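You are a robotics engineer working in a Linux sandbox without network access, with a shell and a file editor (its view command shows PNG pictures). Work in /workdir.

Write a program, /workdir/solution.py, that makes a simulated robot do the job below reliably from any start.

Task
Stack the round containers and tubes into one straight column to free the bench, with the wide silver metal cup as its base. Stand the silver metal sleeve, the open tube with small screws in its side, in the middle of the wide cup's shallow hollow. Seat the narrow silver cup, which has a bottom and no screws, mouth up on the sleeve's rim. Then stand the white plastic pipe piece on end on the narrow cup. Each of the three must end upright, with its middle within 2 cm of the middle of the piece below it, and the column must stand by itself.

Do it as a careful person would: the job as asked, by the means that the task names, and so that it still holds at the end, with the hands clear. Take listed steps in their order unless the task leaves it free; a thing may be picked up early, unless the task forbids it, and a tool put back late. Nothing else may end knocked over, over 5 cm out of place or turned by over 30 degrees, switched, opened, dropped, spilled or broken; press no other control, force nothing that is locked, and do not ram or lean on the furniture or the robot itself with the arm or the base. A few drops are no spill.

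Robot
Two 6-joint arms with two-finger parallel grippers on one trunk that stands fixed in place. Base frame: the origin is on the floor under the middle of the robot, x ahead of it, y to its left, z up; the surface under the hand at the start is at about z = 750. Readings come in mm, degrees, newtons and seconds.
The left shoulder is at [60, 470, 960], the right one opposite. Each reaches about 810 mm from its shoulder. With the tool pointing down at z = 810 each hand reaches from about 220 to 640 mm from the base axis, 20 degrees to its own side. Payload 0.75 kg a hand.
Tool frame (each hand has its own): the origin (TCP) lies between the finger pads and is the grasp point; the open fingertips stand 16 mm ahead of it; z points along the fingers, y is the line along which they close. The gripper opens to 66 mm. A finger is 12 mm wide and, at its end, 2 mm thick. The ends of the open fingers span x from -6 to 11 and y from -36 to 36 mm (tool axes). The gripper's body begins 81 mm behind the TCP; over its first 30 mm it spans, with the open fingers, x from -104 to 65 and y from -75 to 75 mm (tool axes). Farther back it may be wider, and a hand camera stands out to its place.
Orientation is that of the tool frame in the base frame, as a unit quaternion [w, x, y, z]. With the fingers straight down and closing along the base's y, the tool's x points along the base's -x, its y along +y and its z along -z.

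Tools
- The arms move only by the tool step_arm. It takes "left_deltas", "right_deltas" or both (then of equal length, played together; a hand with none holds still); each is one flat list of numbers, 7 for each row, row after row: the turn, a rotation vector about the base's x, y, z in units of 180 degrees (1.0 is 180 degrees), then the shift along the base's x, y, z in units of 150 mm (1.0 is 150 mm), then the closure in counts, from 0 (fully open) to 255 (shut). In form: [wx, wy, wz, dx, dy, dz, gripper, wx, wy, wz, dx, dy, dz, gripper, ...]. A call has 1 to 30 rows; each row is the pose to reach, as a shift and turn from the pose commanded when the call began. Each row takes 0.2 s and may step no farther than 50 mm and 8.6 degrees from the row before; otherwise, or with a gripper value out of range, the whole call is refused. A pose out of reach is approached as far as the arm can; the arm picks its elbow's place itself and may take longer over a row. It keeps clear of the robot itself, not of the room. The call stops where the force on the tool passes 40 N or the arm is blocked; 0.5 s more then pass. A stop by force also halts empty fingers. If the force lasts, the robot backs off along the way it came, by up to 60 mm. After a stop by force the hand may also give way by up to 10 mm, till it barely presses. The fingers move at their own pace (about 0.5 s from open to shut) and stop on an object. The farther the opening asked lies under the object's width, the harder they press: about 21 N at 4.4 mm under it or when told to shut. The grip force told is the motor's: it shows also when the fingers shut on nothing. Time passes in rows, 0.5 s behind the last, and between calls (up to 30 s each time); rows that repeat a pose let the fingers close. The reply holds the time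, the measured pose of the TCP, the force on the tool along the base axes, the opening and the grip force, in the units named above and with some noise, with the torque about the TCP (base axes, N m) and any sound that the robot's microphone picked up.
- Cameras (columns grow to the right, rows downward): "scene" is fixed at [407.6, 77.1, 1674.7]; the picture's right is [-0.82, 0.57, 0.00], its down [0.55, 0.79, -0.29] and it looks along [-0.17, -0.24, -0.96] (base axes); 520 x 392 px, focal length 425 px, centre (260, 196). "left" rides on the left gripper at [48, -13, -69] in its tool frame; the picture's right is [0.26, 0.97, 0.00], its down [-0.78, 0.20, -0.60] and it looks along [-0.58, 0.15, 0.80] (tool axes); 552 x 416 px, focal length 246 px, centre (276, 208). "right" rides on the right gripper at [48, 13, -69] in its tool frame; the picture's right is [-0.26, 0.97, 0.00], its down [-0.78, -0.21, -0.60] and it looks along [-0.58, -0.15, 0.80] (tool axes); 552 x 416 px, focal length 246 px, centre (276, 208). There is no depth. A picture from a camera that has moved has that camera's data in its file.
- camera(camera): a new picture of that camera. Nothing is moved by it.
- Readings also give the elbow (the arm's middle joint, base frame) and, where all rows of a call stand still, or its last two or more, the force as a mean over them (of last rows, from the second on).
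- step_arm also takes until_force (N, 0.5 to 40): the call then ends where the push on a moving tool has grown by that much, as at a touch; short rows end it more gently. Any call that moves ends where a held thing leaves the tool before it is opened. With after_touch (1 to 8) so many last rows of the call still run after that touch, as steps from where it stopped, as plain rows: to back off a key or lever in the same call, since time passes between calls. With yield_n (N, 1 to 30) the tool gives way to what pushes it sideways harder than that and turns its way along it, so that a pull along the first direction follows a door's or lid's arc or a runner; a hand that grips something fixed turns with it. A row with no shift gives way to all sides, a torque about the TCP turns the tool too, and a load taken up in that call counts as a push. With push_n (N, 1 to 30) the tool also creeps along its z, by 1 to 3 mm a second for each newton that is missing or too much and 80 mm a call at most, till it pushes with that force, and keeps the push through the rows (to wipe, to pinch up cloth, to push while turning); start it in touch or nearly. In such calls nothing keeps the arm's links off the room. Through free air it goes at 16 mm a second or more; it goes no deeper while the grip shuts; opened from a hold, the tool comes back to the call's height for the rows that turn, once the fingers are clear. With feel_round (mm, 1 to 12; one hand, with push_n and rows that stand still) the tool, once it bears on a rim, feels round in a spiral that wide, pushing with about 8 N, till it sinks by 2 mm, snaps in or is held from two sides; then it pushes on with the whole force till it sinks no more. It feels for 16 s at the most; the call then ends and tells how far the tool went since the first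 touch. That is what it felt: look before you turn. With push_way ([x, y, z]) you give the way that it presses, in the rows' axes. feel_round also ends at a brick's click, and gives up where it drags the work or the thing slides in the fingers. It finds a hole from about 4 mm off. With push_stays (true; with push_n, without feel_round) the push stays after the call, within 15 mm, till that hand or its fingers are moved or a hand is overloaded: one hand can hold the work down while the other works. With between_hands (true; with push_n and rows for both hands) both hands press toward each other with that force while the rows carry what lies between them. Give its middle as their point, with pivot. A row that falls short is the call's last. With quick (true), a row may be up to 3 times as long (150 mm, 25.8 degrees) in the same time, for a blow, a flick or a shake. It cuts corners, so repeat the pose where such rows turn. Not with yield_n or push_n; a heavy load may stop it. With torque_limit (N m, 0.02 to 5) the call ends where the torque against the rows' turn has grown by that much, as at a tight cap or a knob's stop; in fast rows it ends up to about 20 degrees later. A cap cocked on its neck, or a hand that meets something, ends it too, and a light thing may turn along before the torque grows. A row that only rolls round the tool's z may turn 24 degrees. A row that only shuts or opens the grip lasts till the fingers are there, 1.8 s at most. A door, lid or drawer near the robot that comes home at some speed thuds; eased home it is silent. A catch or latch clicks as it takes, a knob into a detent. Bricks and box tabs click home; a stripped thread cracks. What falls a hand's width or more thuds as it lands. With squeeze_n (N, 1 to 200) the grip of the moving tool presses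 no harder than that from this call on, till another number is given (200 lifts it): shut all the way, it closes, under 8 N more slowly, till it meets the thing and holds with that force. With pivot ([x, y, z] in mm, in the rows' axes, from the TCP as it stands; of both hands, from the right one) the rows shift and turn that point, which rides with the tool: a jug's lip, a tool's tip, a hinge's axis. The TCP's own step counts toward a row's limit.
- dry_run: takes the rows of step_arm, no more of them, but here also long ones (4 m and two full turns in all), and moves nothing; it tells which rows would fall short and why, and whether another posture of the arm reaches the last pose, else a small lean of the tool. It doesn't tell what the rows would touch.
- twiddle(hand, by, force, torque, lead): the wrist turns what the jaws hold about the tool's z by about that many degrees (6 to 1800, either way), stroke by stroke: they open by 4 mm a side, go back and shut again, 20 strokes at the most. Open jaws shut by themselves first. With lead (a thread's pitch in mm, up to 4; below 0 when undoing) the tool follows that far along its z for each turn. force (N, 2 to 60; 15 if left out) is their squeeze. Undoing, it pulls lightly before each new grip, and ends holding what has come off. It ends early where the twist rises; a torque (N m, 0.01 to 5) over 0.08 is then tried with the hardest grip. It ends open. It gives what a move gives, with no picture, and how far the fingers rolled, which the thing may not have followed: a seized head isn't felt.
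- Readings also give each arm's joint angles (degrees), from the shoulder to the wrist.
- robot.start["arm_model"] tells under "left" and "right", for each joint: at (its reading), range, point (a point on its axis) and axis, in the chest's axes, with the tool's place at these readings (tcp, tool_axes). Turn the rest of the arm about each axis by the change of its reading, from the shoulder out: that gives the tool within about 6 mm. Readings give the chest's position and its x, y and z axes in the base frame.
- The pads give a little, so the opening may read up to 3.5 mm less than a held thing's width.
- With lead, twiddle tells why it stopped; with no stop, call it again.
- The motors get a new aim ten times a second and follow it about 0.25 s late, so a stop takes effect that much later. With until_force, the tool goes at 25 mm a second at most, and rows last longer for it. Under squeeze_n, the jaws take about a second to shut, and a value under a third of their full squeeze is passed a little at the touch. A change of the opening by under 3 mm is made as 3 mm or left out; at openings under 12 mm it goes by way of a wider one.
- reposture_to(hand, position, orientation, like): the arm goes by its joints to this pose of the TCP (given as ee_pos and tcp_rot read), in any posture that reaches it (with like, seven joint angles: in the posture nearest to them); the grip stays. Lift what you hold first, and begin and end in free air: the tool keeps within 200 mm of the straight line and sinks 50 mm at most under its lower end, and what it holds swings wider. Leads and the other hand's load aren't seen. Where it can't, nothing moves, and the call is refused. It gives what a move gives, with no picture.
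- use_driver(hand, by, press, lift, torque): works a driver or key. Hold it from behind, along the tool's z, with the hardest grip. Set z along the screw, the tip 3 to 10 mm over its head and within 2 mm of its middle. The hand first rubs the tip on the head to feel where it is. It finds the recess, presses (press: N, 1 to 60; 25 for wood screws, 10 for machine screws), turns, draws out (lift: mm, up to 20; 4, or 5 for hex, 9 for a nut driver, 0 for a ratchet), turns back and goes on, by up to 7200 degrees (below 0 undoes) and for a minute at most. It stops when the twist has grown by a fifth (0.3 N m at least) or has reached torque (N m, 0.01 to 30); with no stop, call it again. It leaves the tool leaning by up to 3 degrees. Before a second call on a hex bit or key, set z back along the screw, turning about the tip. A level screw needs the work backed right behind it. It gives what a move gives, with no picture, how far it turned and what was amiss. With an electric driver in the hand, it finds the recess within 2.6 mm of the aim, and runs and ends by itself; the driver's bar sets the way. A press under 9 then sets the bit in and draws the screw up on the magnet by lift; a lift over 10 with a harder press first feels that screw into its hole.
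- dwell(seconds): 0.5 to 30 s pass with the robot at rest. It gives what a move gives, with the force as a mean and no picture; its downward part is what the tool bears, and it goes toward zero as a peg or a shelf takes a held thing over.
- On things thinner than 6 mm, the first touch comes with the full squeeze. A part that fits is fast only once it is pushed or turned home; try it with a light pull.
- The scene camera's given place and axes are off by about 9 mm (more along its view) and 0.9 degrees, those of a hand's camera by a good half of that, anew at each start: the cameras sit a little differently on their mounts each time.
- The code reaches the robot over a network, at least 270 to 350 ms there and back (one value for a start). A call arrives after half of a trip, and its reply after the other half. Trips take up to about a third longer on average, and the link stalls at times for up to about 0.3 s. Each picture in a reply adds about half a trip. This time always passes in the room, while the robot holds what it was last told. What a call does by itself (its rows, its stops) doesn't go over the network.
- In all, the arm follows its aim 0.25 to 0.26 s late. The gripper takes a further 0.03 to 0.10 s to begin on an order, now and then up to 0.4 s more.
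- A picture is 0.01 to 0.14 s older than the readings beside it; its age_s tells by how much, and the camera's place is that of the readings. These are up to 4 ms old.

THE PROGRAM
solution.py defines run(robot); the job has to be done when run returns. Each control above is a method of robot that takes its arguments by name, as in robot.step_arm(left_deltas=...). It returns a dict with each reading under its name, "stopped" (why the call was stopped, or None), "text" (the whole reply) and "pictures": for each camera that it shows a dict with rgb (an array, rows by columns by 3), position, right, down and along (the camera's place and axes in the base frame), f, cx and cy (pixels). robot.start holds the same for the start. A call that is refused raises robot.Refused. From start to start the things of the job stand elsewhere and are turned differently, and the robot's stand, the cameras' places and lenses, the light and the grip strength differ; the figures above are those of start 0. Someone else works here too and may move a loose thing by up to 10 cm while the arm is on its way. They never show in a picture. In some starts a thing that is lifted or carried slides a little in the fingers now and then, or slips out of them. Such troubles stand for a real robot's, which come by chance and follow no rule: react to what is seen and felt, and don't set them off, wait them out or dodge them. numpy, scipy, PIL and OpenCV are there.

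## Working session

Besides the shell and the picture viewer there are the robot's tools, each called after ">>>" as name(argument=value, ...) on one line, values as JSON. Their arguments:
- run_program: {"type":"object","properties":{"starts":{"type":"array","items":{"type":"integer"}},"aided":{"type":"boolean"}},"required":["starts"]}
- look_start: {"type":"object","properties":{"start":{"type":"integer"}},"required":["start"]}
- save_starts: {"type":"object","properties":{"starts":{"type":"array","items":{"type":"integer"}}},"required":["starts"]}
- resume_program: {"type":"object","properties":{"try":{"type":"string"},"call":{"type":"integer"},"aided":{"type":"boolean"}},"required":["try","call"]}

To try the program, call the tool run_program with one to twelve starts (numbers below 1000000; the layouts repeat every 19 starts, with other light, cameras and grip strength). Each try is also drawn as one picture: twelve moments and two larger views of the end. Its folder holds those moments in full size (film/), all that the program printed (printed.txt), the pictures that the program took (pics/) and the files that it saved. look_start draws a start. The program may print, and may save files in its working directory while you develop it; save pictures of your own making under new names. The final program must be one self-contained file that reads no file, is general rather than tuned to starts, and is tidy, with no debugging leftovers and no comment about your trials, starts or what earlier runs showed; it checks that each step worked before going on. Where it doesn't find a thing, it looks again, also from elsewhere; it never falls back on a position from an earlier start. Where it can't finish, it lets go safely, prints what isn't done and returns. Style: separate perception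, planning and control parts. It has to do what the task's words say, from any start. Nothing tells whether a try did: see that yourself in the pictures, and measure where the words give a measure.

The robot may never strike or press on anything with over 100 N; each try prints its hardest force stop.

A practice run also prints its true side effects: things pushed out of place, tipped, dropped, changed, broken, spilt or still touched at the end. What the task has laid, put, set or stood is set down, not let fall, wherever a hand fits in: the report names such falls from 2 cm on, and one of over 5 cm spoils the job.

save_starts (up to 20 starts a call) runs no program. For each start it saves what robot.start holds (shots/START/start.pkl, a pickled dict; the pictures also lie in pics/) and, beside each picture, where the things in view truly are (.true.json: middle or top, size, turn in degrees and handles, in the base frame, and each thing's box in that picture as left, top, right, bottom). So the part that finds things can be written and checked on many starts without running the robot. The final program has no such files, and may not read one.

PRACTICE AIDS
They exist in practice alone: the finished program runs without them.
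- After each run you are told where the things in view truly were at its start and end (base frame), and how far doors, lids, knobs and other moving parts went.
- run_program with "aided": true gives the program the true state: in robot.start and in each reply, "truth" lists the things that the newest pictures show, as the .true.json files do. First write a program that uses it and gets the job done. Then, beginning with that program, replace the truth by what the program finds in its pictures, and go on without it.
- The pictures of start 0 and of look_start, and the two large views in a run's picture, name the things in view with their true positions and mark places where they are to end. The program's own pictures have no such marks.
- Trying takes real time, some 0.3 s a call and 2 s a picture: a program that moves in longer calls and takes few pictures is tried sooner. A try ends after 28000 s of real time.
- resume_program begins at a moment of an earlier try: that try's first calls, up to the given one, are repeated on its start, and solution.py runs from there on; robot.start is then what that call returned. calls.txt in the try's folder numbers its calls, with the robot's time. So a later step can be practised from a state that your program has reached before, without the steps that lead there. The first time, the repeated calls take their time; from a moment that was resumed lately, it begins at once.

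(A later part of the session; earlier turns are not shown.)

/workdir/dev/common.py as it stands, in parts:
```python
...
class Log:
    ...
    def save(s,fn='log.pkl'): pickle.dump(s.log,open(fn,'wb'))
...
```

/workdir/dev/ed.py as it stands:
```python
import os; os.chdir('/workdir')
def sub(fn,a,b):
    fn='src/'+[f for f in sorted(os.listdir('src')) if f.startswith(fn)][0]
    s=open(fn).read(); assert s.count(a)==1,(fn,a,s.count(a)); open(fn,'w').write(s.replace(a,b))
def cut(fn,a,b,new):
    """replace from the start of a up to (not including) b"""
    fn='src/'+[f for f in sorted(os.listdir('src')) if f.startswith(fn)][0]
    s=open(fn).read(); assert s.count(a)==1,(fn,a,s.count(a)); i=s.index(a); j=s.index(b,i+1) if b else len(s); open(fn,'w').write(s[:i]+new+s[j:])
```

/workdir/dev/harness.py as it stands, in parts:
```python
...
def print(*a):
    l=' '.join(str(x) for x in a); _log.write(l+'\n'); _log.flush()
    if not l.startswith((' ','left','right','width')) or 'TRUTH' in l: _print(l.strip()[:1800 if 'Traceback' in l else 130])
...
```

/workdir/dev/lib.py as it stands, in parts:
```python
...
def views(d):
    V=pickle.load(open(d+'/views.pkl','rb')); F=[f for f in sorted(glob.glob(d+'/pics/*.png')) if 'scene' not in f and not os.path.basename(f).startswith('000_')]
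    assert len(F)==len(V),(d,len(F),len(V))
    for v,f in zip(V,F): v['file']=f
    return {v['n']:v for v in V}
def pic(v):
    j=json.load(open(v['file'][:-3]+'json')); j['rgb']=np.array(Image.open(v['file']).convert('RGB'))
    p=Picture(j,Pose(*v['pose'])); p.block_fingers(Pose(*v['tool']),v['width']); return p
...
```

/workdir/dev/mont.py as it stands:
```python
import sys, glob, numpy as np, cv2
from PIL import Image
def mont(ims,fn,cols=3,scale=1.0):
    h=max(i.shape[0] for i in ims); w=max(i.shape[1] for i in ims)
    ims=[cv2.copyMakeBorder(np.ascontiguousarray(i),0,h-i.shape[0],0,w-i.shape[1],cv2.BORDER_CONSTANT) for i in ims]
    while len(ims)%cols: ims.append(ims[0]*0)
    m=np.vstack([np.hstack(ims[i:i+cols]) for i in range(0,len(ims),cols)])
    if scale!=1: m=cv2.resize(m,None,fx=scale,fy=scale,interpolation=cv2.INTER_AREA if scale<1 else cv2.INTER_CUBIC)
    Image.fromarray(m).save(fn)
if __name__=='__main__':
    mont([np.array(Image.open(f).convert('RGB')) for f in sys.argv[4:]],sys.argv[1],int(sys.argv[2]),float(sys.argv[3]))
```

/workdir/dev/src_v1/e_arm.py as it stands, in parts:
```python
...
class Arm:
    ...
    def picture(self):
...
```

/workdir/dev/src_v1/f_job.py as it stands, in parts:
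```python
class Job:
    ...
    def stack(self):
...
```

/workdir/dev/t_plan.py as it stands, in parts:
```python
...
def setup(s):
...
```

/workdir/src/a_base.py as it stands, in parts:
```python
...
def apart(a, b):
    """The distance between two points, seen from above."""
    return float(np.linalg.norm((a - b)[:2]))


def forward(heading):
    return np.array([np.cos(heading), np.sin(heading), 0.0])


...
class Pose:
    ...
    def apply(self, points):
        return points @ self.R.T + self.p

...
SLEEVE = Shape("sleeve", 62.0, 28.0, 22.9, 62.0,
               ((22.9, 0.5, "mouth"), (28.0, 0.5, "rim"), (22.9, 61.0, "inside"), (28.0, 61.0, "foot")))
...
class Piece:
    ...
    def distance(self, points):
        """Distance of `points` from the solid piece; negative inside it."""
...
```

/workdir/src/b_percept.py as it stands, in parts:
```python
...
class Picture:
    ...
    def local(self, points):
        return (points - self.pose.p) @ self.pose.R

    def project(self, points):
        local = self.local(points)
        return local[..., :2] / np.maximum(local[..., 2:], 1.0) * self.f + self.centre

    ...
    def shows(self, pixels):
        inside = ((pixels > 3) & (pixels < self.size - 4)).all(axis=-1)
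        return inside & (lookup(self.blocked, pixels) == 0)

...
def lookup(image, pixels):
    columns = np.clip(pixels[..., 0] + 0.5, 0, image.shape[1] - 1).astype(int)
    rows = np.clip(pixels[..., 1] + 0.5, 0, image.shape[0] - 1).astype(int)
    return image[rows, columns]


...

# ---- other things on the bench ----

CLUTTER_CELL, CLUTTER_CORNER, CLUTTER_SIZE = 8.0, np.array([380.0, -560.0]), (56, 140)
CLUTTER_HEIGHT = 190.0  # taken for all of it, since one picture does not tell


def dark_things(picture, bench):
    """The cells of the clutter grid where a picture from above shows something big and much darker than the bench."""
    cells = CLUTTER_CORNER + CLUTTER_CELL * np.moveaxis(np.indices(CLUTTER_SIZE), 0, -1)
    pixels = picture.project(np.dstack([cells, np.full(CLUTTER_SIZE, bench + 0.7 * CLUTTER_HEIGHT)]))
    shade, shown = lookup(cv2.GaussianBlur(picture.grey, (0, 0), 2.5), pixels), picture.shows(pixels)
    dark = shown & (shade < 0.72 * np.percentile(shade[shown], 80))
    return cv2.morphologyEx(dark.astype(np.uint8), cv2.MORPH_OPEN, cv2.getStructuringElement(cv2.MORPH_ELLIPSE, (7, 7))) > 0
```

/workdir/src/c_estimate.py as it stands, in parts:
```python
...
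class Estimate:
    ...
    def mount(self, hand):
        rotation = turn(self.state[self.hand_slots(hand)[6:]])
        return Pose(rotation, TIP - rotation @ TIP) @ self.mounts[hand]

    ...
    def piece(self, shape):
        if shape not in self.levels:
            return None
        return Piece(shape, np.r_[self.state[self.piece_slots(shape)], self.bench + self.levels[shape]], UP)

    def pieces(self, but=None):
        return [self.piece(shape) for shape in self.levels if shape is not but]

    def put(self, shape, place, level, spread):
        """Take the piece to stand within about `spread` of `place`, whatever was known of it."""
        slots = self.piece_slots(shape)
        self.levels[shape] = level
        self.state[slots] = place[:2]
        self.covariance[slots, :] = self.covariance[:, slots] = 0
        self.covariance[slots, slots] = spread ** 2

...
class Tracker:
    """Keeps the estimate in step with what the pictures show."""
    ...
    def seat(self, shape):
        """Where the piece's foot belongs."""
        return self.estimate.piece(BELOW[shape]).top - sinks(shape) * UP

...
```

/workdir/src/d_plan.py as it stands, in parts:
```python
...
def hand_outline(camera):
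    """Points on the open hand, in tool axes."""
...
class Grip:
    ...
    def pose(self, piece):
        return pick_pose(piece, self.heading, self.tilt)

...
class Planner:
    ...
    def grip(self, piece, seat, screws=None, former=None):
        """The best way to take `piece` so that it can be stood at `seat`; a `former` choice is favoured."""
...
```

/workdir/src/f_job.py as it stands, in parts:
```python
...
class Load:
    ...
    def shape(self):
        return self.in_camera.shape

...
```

View /workdir/dev/m.png

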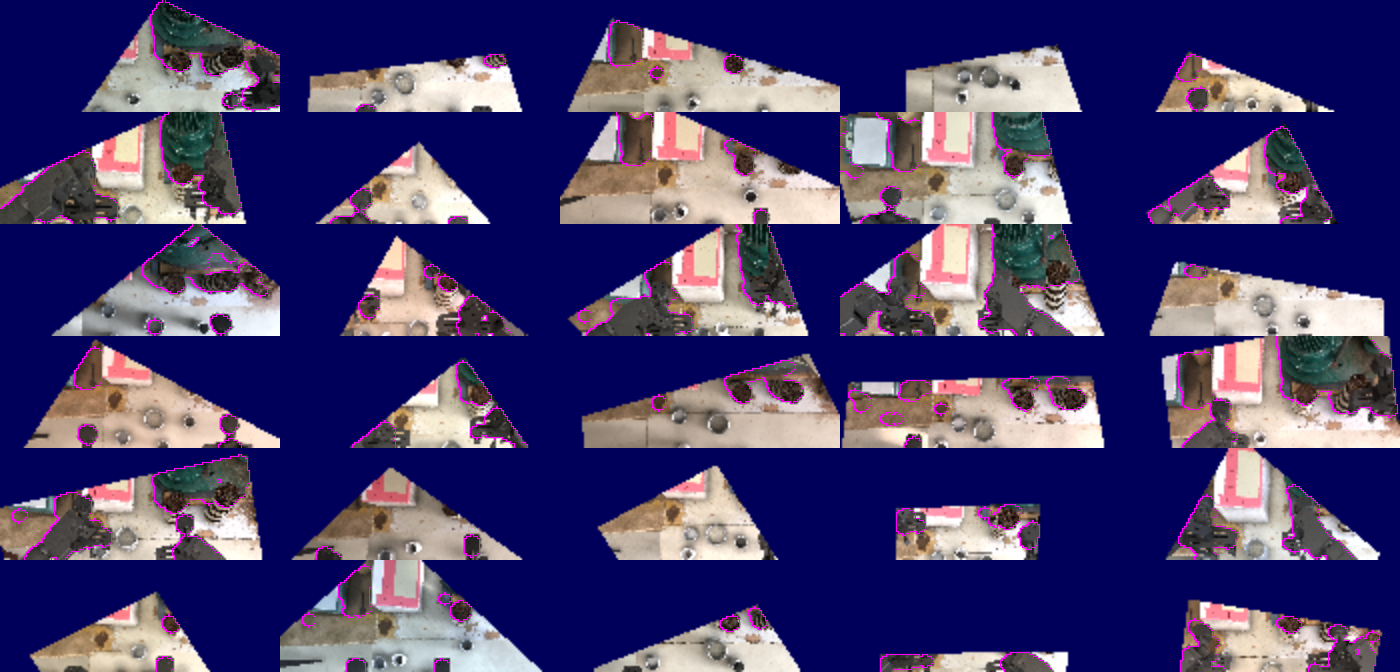

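```bash
cd /workdir; cat dev/t_lay.py dev/t_plan.py; cat shots/0/pics/*scene.true.json | head -c 3000; ls shots/0 shots/0/pics
```

```text
exec(open('/workdir/dev/t_plan.py').read().split("if __name__")[0])
for s in range(19):
    E,clutter,scr=setup(s)
    T=truth(s)
    b=sorted({(round(c.top[0]-c.shape.radius),round(c.top[1]),round(c.shape.radius)) for c in clutter if c.top[2]>870 and c.top[2]<950})
    print(s,[tuple(int(v) for v in E.piece(sh).top[:2]) for sh in COLUMN],b[:4])
names={}
for s in range(19):
    T=truth(s); ref=[t for t in T if t['name']=='trimmed brush' and abs(t['centre'][2]-869)<2]
    if not ref: continue
    for t in T:
        if t['name'] not in TN and 'screw' not in t['name']: names.setdefault((t['name'],round(t['centre'][2])),(np.round(np.array(t['centre'])-ref[0]['centre']+[586,-184,869]),t.get('size')))
for k,v in names.items(): print(k,v)
st=pickle.load(open(f'/workdir/shots/0/start.pkl','rb')); print(st['arm_model']['left']['range'])
exec(open('/workdir/dev/lib.py').read())
import time
def truth(s):
    T={}
    for c in ('scene','left','right'):
        for t in json.load(open(f'/workdir/shots/{s}/pics/000_{c}.true.json'))['things']:
            T[(t['name'],tuple(t['centre']))]=t
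    return list(T.values())
def setup(s):
    for s2 in (s,s+19,s+38):
        T=truth(s2)
        if len({t['name'] for t in T}&set(TN))==4: break
    st=pickle.load(open(f'/workdir/shots/{s2}/start.pkl','rb'))
    chest=Pose(orthonormal(st['chest axes']),np.array(st['chest position']))
    E=Estimate({h:Chain(st['arm_model'][h],chest) for h in HANDS})
    for h in HANDS: E.mounts[h]=toolpose(st,h).inverse()@campose(st['pictures'][h])
    clutter=[Piece(Shape('b',t['size'][2],t['size'][0]/2,0,0,()),np.array(t['centre'])+[0,0,t['size'][2]/2],UP) for t in T if 'brush' in t['name']]
    for t in T:
        if t['name'] in TN: E.put(TN[t['name']],t['centre'],TN[t['name']].height,1)
        if t['name']=='metal sleeve': scr=(t['yaw']+90)*DEG
    return E,clutter,scr
if __name__=='__main__':
  for s in range(19):
    E,clutter,scr=setup(s)
    P=Planner(E); K=Tracker(E); line=f'{s:2d} W{E.piece(WIDE_CUP).top[:2]} '
    t0=time.time()
    for base,sh in zip(COLUMN,COLUMN[1:]):
        seat=K.seat(sh); pc=E.piece(sh)
        try:
            g=P.grip(pc,seat,scr if sh is SLEEVE else None)
            pk=g.pose(pc); held=pc.moved(pk.inverse()); h2=P.placing(g.hand,held,seat)[1]; pl=place_pose(held,seat,h2)
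            o=hand_outline(E.mount(g.hand).p)
            cl=min(c.distance(p.apply(o)).min() for c in clutter for p in (pk,pl))
            line+=f'| {g.hand[0]} t{g.tilt/DEG:.0f} h{g.heading/DEG:4.0f},{h2/DEG:4.0f} c{P.cost:4.1f} cl{cl:4.0f} {"" if P.lookout(g.hand,E.piece(base).top,130) else "NOLOOK"}'
        except Trouble: line+='| FAIL '
        E.put(sh,seat,column_level(sh),1)
    print(line,'%.1fs'%(time.time()-t0),len(list(P.sweep(HANDS,seat))))
{"time_s": 0.0, "things": [{"name": "metal sleeve", "centre": [354.0, -311.0, 781.0], "size": [56.0, 55.0, 62.0], "yaw": -118.0, "tilt": 0, "foot_top_z": [750.0, 812.0], "box": [174, 150, 204, 183]}, {"name": "wide metal cup", "centre": [314.0, -79.0, 783.0], "size": [91.0, 91.0, 66.0], "yaw": -104.0, "tilt": 0, "foot_top_z": [750.0, 816.0], "box": [240, 215, 284, 263]}, {"name": "narrow metal cup", "centre": [372.0, 149.0, 776.0], "size": [62.0, 62.0, 52.0], "yaw": -161.0, "tilt": 0, "foot_top_z": [750.0, 802.0], "box": [288, 334, 321, 367]}, {"name": "pipe offcut", "centre": [434.0, -2.0, 787.0], "size": [50.0, 49.0, 75.0], "yaw": -21.0, "tilt": 0, "foot_top_z": [750.0, 825.0], "box": [221, 289, 248, 316]}, {"name": "rough brush", "centre": [596.0, -369.0, 911.0], "size": [84.0, 84.0, 46.0], "yaw": 60.0, "tilt": 0, "foot_top_z": [888.0, 934.0], "box": [25, 162, 81, 211]}, {"name": "rough brush", "centre": [594.0, -370.0, 865.0], "size": [84.0, 84.0, 46.0], "yaw": 10.0, "tilt": 0, "foot_top_z": [842.0, 888.0], "box": [53, 170, 91, 216]}, {"name": "rear set screw", "centre": [385.0, -328.0, 790.0], "moves": "turns", "axis": [0.88, -0.47, 0.0], "pivot": [383.0, -327.0, 790.0], "now": 0.0, "shut_open": [0.0, 360.0]}, {"name": "trimmed brush", "centre": [586.0, -184.0, 869.0], "size": [84.0, 84.0, 34.0], "yaw": 21.0, "tilt":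 0, "foot_top_z": [852.0, 886.0], "box": [86, 242, 137, 290]}, {"name": "trimmed brush", "centre": [585.0, -185.0, 835.0], "size": [84.0, 84.0, 34.0], "yaw": -16.0, "tilt": 0, "foot_top_z": [818.0, 852.0], "box": [113, 244, 142, 291]}, {"name": "rough brush", "centre": [592.0, -371.0, 819.0], "size": [84.0, 84.0, 46.0], "yaw": -40.0, "tilt": 0, "foot_top_z": [796.0, 842.0], "box": [57, 176, 100, 221]}, {"name": "trimmed brush", "centre": [586.0, -187.0, 801.0], "size": [84.0, 84.0, 34.0], "yaw": -53.0, "tilt": 0, "foot_top_z": [784.0, 818.0], "box": [116, 248, 146, 292]}, {"name": "rough brush", "centre": [589.0, -372.0, 773.0], "size": [84.0, 84.0, 46.0], "yaw": -90.0, "tilt": 0, "foot_top_z": [750.0, 796.0], "box": [73, 183, 109, 225]}, {"name": "trimmed brush", "centre": [585.0, -188.0, 767.0], "size": [84.0, 84.0, 34.0], "yaw": -90.0, "tilt": 0, "foot_top_z": [750.0, 784.0], "box": [125, 252, 150, 293]}, {"name": "dark fibre wad", "centre": [785.0, -455.0, 1001.0], "corners": [[809.0, -474.0, 1003.0], [795.0, -425.0, 998.0], [770.0, -434.0, 999.0], [772.0, -480.0, 998.0]], "top_z": 1021.0}, {"name": "rough brush", "centre": [768.0, -542.0, 1013.0], "size": [84.0, 84.0, 46.0], "yaw": -70.0, "tilt": 0, "foot_top_z": [990.0, 1036.0]}, {"name": "fibre wad", "centre": [663.0, -519.0, 779.0], "corners": [[675.0, -526.0, 782.0], [671.0, -510.0, 778.0], [652.0, -511.0, 776.0], [659.0, -531.0, 782.0]], "top_z": 787.0, "box": [18, 165, 33, 177]}]}shots/0:
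pics
start.pkl

shots/0/pics:
000_left.json
000_left.png
000_left.true.json
000_right.json
000_right.png
000_right.true.json
000_scene.json
000_scene.png
000_scene.true.json
```

```bash
cd /workdir; export OMP_NUM_THREADS=1 OPENBLAS_NUM_THREADS=1; python dev/t_plan.py; python dev/t_lay.py
```

```text
 0 W[314. -79.] | r t10 h   8,  47 c 0.5 cl  99 | l t20 h -16, -55 c 0.7 cl 193 | l t25 h -42, -55 c 0.8 cl 142  0.4s 17
 1 W[401. -62.] | r t15 h  60,  40 c 1.0 cl  79 | l t25 h -59, -47 c 1.1 cl 131 | l t30 h -13, -57 c 1.9 cl 129  0.4s 17
 2 W[471.  69.] | l t35 h -67, -24 c 3.1 cl 140 | l t15 h -29, -34 c 0.2 cl 145 | l t20 h -48, -34 c 0.4 cl 168  0.4s 17
 3 W[422. -20.] | r t15 h  88,  41 c 1.3 cl  92 | l t20 h -68, -44 c 1.0 cl 143 | l t25 h -27, -54 c 1.0 cl 139  0.4s 17
 4 W[289. -33.] | r t10 h  34,  52 c 0.5 cl  84 | l t15 h -34, -56 c 0.4 cl 199 | l t15 h -40, -56 c 0.4 cl 131  0.2s 17
 5 W[ 327. -122.] | r t15 h  34,  42 c 0.2 cl  28 | l t30 h -30, -56 c 1.5 cl 192 | r t10 h  37,  42 c 1.4 cl 110  0.5s 17
 6 W[480. -50.] | r t15 h  28,  35 c 0.2 cl  46 | l t35 h-114, -51 c 6.3 cl 146 | r t30 h  58,  35 c 2.1 cl 128  0.7s 17
 7 W[336. -51.] | r t10 h  38,  47 c 0.5 cl  96 | l t15 h -22, -52 c 0.4 cl 152 | l t20 h -21, -52 c 0.8 cl 194  0.3s 17
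 8 W[249. -40.] | l t20 h -59, -60 c 0.7 cl  45 | l t15 h -34, -60 c 0.4 cl 164 | l t15 h -40, -60 c 0.4 cl  96  0.3s 17
 9 W[497. -16.] | r t25 h  67,  36 c 1.3 cl  82 | l t30 h  -9, -48 c 1.9 cl 164 | r t30 h  32,  46 c 1.5 cl 131  0.6s 17
10 W[454.  35.] | r t25 h  -7,  52 c 1.6 cl 122 | l t15 h -34, -38 c 0.4 cl 163 | l t20 h -51, -38 c 0.4 cl 162  0.5s 17
11 W[490. -73.] | r t15 h  30,  33 c 0.2 cl  28 | r t25 h  57,  33 c 1.0 cl 128 | r t20 h  39,  33 c 0.3 cl 138  0.3s 17
12 W[336. -17.] | r t15 h  75,  49 c 1.2 cl 107 | l t20 h -47, -50 c 0.4 cl  84 | l t20 h -61, -50 c 0.6 cl 206  0.3s 17
13 W[ 382. -120.] | r t10 h  36,  37 c 0.5 cl 112 | r t20 h  76,  37 c 1.8 cl 146 | r t20 h  19,  37 c 1.2 cl 154  0.7s 17
14 W[340. -55.] | r t15 h  60,  46 c 1.0 cl  20 | l t15 h -40, -52 c 0.3 cl 210 | l t20 h -36, -62 c 0.6 cl 216  0.2s 17
15 W[447. -95.] | r t10 h  48,  34 c 0.5 cl  60 | l t35 h -74, -56 c 3.7 cl  99 | r t20 h  53,  34 c 0.4 cl  89  0.5s 17
16 W[456. -99.] | r t15 h  50,  33 c 0.3 cl  49 | l t40 h -90, -55 c 5.8 cl  60 | l t40 h  -8, -55 c 6.6 cl  66  0.8s 17
17 W[447. -27.] | l t25 h -54, -42 c 0.8 cl 129 | l t20 h -83, -52 c 2.3 cl 155 | l t30 h  -5, -52 c 1.8 cl 157  0.6s 17
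18 W[300. -28.] | r t15 h  44,  51 c 0.4 cl  87 | l t10 h -37, -54 c 0.6 cl 148 | l t15 h -41, -54 c 0.4 cl 181  0.3s 17
0 [(314, -79), (354, -311), (372, 149), (434, -2)] [(544, -184, 42), (552, -370, 42), (554, -369, 42)]
1 [(401, -62), (392, -281), (464, 145), (329, 115)] [(544, -134, 42), (552, -320, 42), (554, -319, 42)]
2 [(471, 69), (331, -159), (414, 185), (321, 46)] [(544, -134, 42), (552, -320, 42), (554, -319, 42)]
3 [(422, -20), (306, -192), (394, 213), (385, 116)] [(544, -134, 42), (552, -320, 42), (554, -319, 42)]
4 [(289, -33), (360, -265), (375, 169), (413, 46)] [(544, -134, 42), (552, -320, 42), (554, -319, 42)]
5 [(327, -122), (425, -223), (432, 34), (447, -56)] [(544, -234, 42), (552, -420, 42), (554, -419, 42)]
6 [(480, -50), (449, -161), (484, 66), (396, 78)] [(594, -184, 42)]
7 [(336, -51), (369, -231), (437, 130), (311, 160)] [(544, -134, 42), (552, -320, 42), (554, -319, 42)]
8 [(249, -40), (381, -64), (399, 146), (413, 46)] [(494, -134, 42), (502, -320, 42), (504, -319, 42)]
9 [(497, -16), (431, -188), (334, 160), (393, -48)] [(594, -184, 42), (602, -370, 42), (604, -369, 42)]
10 [(454, 35), (347, -286), (300, 138), (341, -39)] [(544, -184, 42), (552, -370, 42), (554, -369, 42)]
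11 [(490, -73), (482, -231), (408, 69), (372, -114)] [(594, -234, 42), (602, -420, 42), (604, -419, 42)]
12 [(336, -17), (348, -179), (473, 26), (358, 108)] [(544, -134, 42), (552, -320, 42), (554, -319, 42)]
13 [(382, -120), (289, -230), (312, 108), (351, 6)] [(544, -234, 42), (552, -420, 42), (554, -419, 42)]
14 [(340, -55), (502, -215), (419, 174), (433, 86)] [(594, -184, 42), (602, -370, 42), (604, -369, 42)]
15 [(447, -95), (290, -211), (473, 75), (324, 55)] [(544, -184, 42), (552, -370, 42), (554, -369, 42)]
16 [(456, -99), (384, -198), (394, 191), (294, 212)] [(544, -134, 42), (552, -320, 42), (554, -319, 42)]
17 [(447, -27), (334, -92), (472, 83), (375, 156)] [(544, -184, 42), (552, -370, 42), (554, -369, 42)]
18 [(300, -28), (301, -143), (303, 207), (346, 116)] [(494, -134, 42), (504, -319, 42)]
('rough brush', 911) (array([ 596., -369.,  911.]), [84.0, 84.0, 46.0])
('rough brush', 865) (array([ 594., -370.,  865.]), [84.0, 84.0, 46.0])
('trimmed brush', 869) (array([ 586., -184.,  869.]), [84.0, 84.0, 34.0])
('trimmed brush', 835) (array([ 585., -185.,  835.]), [84.0, 84.0, 34.0])
('rough brush', 819) (array([ 592., -371.,  819.]), [84.0, 84.0, 46.0])
('trimmed brush', 801) (array([ 586., -187.,  801.]), [84.0, 84.0, 34.0])
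('rough brush', 773) (array([ 589., -372.,  773.]), [84.0, 84.0, 46.0])
('trimmed brush', 767) (array([ 585., -188.,  767.]), [84.0, 84.0, 34.0])
('dark fibre wad', 1001) (array([ 785., -455., 1001.]), None)
('rough brush', 1013) (array([ 768., -542., 1013.]), [84.0, 84.0, 46.0])
('fibre wad', 779) (array([ 663., -519.,  779.]), None)
('packing strip', 758) (array([ 699., -121.,  758.]), [38.0, 127.0, 16.0])
('small spanner', 752) (array([650., 268., 752.]), [26.0, 108.0, 5.0])
('cardboard sheet', 752) (array([520., 423., 752.]), [458.0, 167.0, 5.0])
('foam box lid', 851) (array([764.,  87., 851.]), [200.0, 317.0, 26.0])
[[-175.0, 175.0], [-104.0, 70.0], [0.0, 0.0], [2.0, 178.0], [-175.0, 175.0], [-105.0, 126.0], [-175.0, 175.0]]
```

```bash
cd /workdir; export OMP_NUM_THREADS=1 OPENBLAS_NUM_THREADS=1; cat > dev/t_mc.py <<'E'
exec(open('/workdir/dev/t_plan.py').read().split("if __name__")[0])
rng=np.random.default_rng(0); res=[]
for s in range(19):
    E,clutter,scr=setup(s); P=Planner(E); K=Tracker(E); p0=E.piece(SLEEVE).top; out=[]
    for i in range(14):
        p=p0+rng.uniform(50,100)*forward(rng.uniform(0,6.28))
        if p[0]<270 or any(apart(p,o.top)<o.shape.radius+50 for o in E.pieces(but=SLEEVE)+clutter): continue
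        E.put(SLEEVE,p,62.,1); pc=E.piece(SLEEVE); sc=scr+rng.uniform(-.4,.4)
        try:
            g=P.grip(pc,K.seat(SLEEVE),sc); o=hand_outline(E.mount(g.hand).p)
            cl=min(c.distance(g.pose(pc).apply(o)).min() for c in clutter); out.append(int(cl)); res.append(cl)
        except Trouble: out.append('F%d,%d'%tuple(p[:2]))
    print(s,out)
res=np.array(res); print(len(res),(res<0).mean(),(res<8).mean(),(res<15).mean())
E
python dev/t_mc.py; grep -h "TRUTH moved" runs/*/printed.txt runs/*/log.txt 2>/dev/null | sort -u | head -30
```

```text
0 [111, 73, 119, 64, 17, 66, 159, 127, 155, 136, 167, 157, 164]
1 [110, 0, 29, 63, 94, 34, 113, 108, 40, 37, 163, 134, -17, 158]
2 [174, 155, 49, 62, 88, 111, 124, 84, 156, 56, 152]
3 [154, 113, 106, 70, 124, 97, 180]
4 [44, 152, 89, 42, 127, 89, 142, 104, 73, 70, 157, 137, 38, 74]
5 [73, 78, 78, 57, 26, 38, 17, 92, 72, 40, 39]
6 [16, 55, 123, 124, 66, 27, 57, 49, 104, 91, 32, 38, 129]
7 [174, 164, 105, 40, 131, 132, 108, 151, 161, 58, 50, 146, 78, 43]
8 [-11, 89, -10, -11, 28, 46, 99, 14, 75, 70, 127]
9 [160, 37, 67, 126, 86, 25, 148, 41, 65, 62, 92, 74, 23, 74]
10 [84, 149, 183, 67, 59, 205, 131, 192, 125, 214, 216, 206, 141, 85]
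11 [26, 58, 90, 19, 73, 66, 14, 14, 52]
12 [176, 154, 167, 143, 166, 38, 43, 151, 43, 159]
13 [167, 84, 181, 147, 112, 165]
14 [48, 41, 62, 3, 47, 58, 14, 85, 60, 49, 82, 43, 7]
15 [169, 92, 126, 97, 146, 105, 115, 89]
16 [47, 141, 61, 58, 143, 78, 124, 61, 36, 38, 138, 105, 120]
17 [77, 194, 231, 67, 197, 202, 99]
18 [123, 75, 93, 92]
206 0.024271844660194174 0.03398058252427184 0.05339805825242718
   TRUTH moved metal sleeve [354.0, -311.0, 781.0] [403.0, -334.0, 781.0] 0
   TRUTH moved metal sleeve [354.0, -311.0, 781.0] [421.0, -358.0, 781.0] 0
   TRUTH moved metal sleeve [360.0, -265.0, 781.0] [303.0, -276.0, 781.0] 0
   TRUTH moved narrow metal cup [371.0, 169.0, 776.0] [366.0, 171.0, 776.0] 0
   TRUTH moved narrow metal cup [372.0, 171.0, 776.0] [375.0, 170.0, 776.0] 0
   TRUTH moved narrow metal cup [372.0, 172.0, 776.0] [374.0, 170.0, 776.0] 0
   TRUTH moved narrow metal cup [373.0, 149.0, 776.0] [366.0, 152.0, 776.0] 0
   TRUTH moved narrow metal cup [373.0, 164.0, 776.0] [374.0, 169.0, 776.0] 0
   TRUTH moved narrow metal cup [374.0, 168.0, 776.0] [373.0, 164.0, 776.0] 0
   TRUTH moved narrow metal cup [374.0, 170.0, 776.0] [372.0, 171.0, 776.0] 0
   TRUTH moved narrow metal cup [374.0, 170.0, 776.0] [376.0, 168.0, 776.0] 0
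   TRUTH moved narrow metal cup [375.0, 169.0, 776.0] [372.0, 172.0, 776.0] 0
   TRUTH moved narrow metal cup [375.0, 169.0, 776.0] [375.0, 171.0, 776.0] 0
   TRUTH moved narrow metal cup [375.0, 171.0, 776.0] [379.0, 174.0, 776.0] 0
   TRUTH moved narrow metal cup [376.0, 171.0, 776.0] [374.0, 168.0, 776.0] 0
   TRUTH moved narrow metal cup [377.0, 167.0, 776.0] [370.0, 172.0, 776.0] 0
   TRUTH moved narrow metal cup [378.0, 172.0, 776.0] [376.0, 171.0, 776.0] 0
   TRUTH moved narrow metal cup [379.0, 174.0, 776.0] [378.0, 172.0, 776.0] 0
   TRUTH moved pipe offcut [374.0, 169.0, 798.0] [374.0, 170.0, 794.0] 1
   TRUTH moved pipe offcut [374.0, 169.0, 802.0] [374.0, 169.0, 798.0] 1
   TRUTH moved pipe offcut [374.0, 170.0, 794.0] [377.0, 168.0, 794.0] 1
   TRUTH moved pipe offcut [413.0, 46.0, 787.0] [415.0, 46.0, 788.0] 0
   TRUTH moved pipe offcut [434.0, -2.0, 787.0] [434.0, -4.0, 788.0] 0
   [100] TRUTH moved narrow metal cup [394.0, 191.0, 776.0] [392.0, 192.0, 776.0] 0 -54.0 -54.0
   [105] TRUTH moved narrow metal cup [498.0, -15.0, 874.0] [496.0, -19.0, 874.0] tilt 0
   [117] TRUTH moved narrow metal cup [473.0, 65.0, 874.0] [468.0, 72.0, 874.0] tilt 0
   [161] TRUTH moved narrow metal cup [311.0, -75.0, 874.0] [316.0, -81.0, 876.0] tilt 4
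   [188] TRUTH moved narrow metal cup [468.0, 70.0, 874.0] [464.0, 69.0, 874.0] tilt 0
   [190] TRUTH moved narrow metal cup [311.0, -76.0, 874.0] [313.0, -83.0, 874.0] tilt 0
   [226] TRUTH moved narrow metal cup [393.0, -62.0, 874.0] [398.0, -62.0, 874.0] tilt 0
```

```bash
cd /workdir; export OMP_NUM_THREADS=1 OPENBLAS_NUM_THREADS=1; cat > dev/t_c0.py <<'E'
exec(open('/workdir/dev/lib.py').read())
ims=[]
for d in ('017_start0','017_start1','017_start9'):
    V=views('/workdir/runs/'+d)
    for n in list(V)[:3]:
        ims.append(np.array(Image.open(V[n]['file']).convert('RGB')))
rows=[np.hstack(ims[i:i+3]) for i in range(0,9,3)]
Image.fromarray(np.vstack(rows)).save('/workdir/dev/m.png')
E
python dev/t_c0.py
```

```text
(no output)
```

View /workdir/dev/m.png

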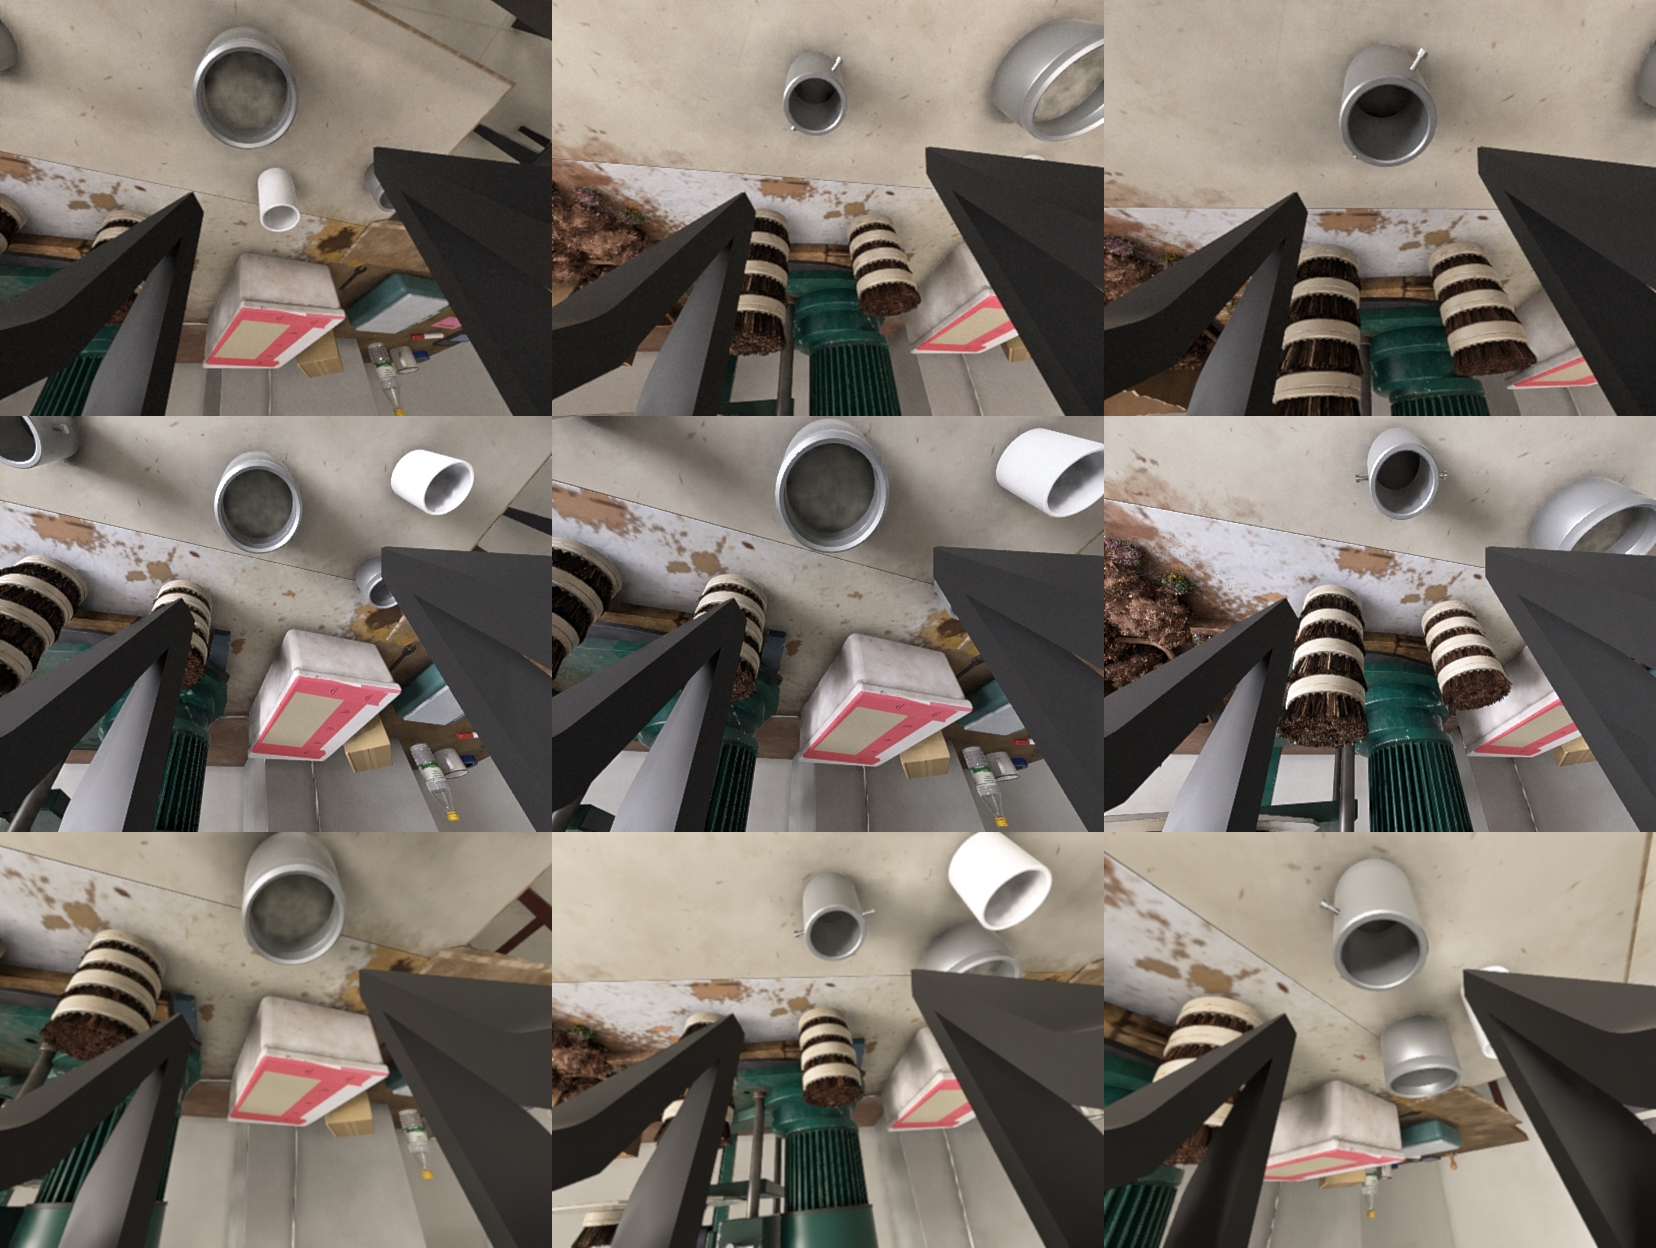

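```bash
cd /workdir; export OMP_NUM_THREADS=1 OPENBLAS_NUM_THREADS=1; python - <<'E'
exec(open('/workdir/dev/ed.py').read())
cut('b','# ---- other things on the bench ----',None,'''# ---- other things on the bench ----

GRID_CELL, GRID_CORNER, GRID_SIZE = 8.0, np.array([300.0, -560.0]), (60, 140)


def clutter_evidence(picture, bench):
    """For each cell of a grid on the bench: 1 where something dark or striped stands, -1 where not, 0 if unseen."""
    cells = GRID_CORNER + GRID_CELL * np.moveaxis(np.indices(GRID_SIZE), 0, -1)
    points = np.stack([np.dstack([cells, np.full(GRID_SIZE, bench + height)]) for height in (35, 60, 85, 110)])
    pixels = picture.project(points)
    shown = picture.shows(pixels) & (picture.local(points)[..., 2] > 60)
    stripe = cv2.getStructuringElement(cv2.MORPH_ELLIPSE, (23, 23))
    shade = cv2.morphologyEx(cv2.GaussianBlur(picture.grey, (0, 0), 1.5), cv2.MORPH_OPEN, stripe)
    clear = (shown & (lookup(shade, pixels) > 0.68)).any(axis=0)
    return np.where(clear, -1, shown[0] & (shown.sum(axis=0) > 2))


''')
E
cat > dev/t_c1.py <<'E'
exec(open('/workdir/dev/t_plan.py').read().split("if __name__")[0])
rows=[]
for d in ('017_start0','017_start1','017_start2','017_start9'):
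    V=views('/workdir/runs/'+d); votes=np.zeros(GRID_SIZE); ims=[]
    E,clutter,_=setup(int(d.split('start')[1]))
    for i,n in enumerate(list(V)[:4]):
        v=V[n]; p=pic(v); p.pose=Pose(*v['pose']); e=clutter_evidence(p,v['bench']); votes+=e
        for m in ([e] if i<3 else [np.sign(votes)]):
            im=cv2.resize(((m+1)*110).astype(np.uint8),None,fx=3,fy=3,interpolation=cv2.INTER_NEAREST); im=np.dstack([im]*3)
            for c in clutter+E.pieces():
                u=((c.top[:2]-GRID_CORNER)/GRID_CELL+.5)*3; cv2.circle(im,(int(u[1]),int(u[0])),int(c.shape.radius/8*3),(255,0,0),1)
            ims.append(im[::-1,::-1])
    rows.append(np.hstack(ims))
Image.fromarray(np.vstack(rows)).save('/workdir/dev/m.png')
E
python dev/t_c1.py
```

```text
(no output)
```

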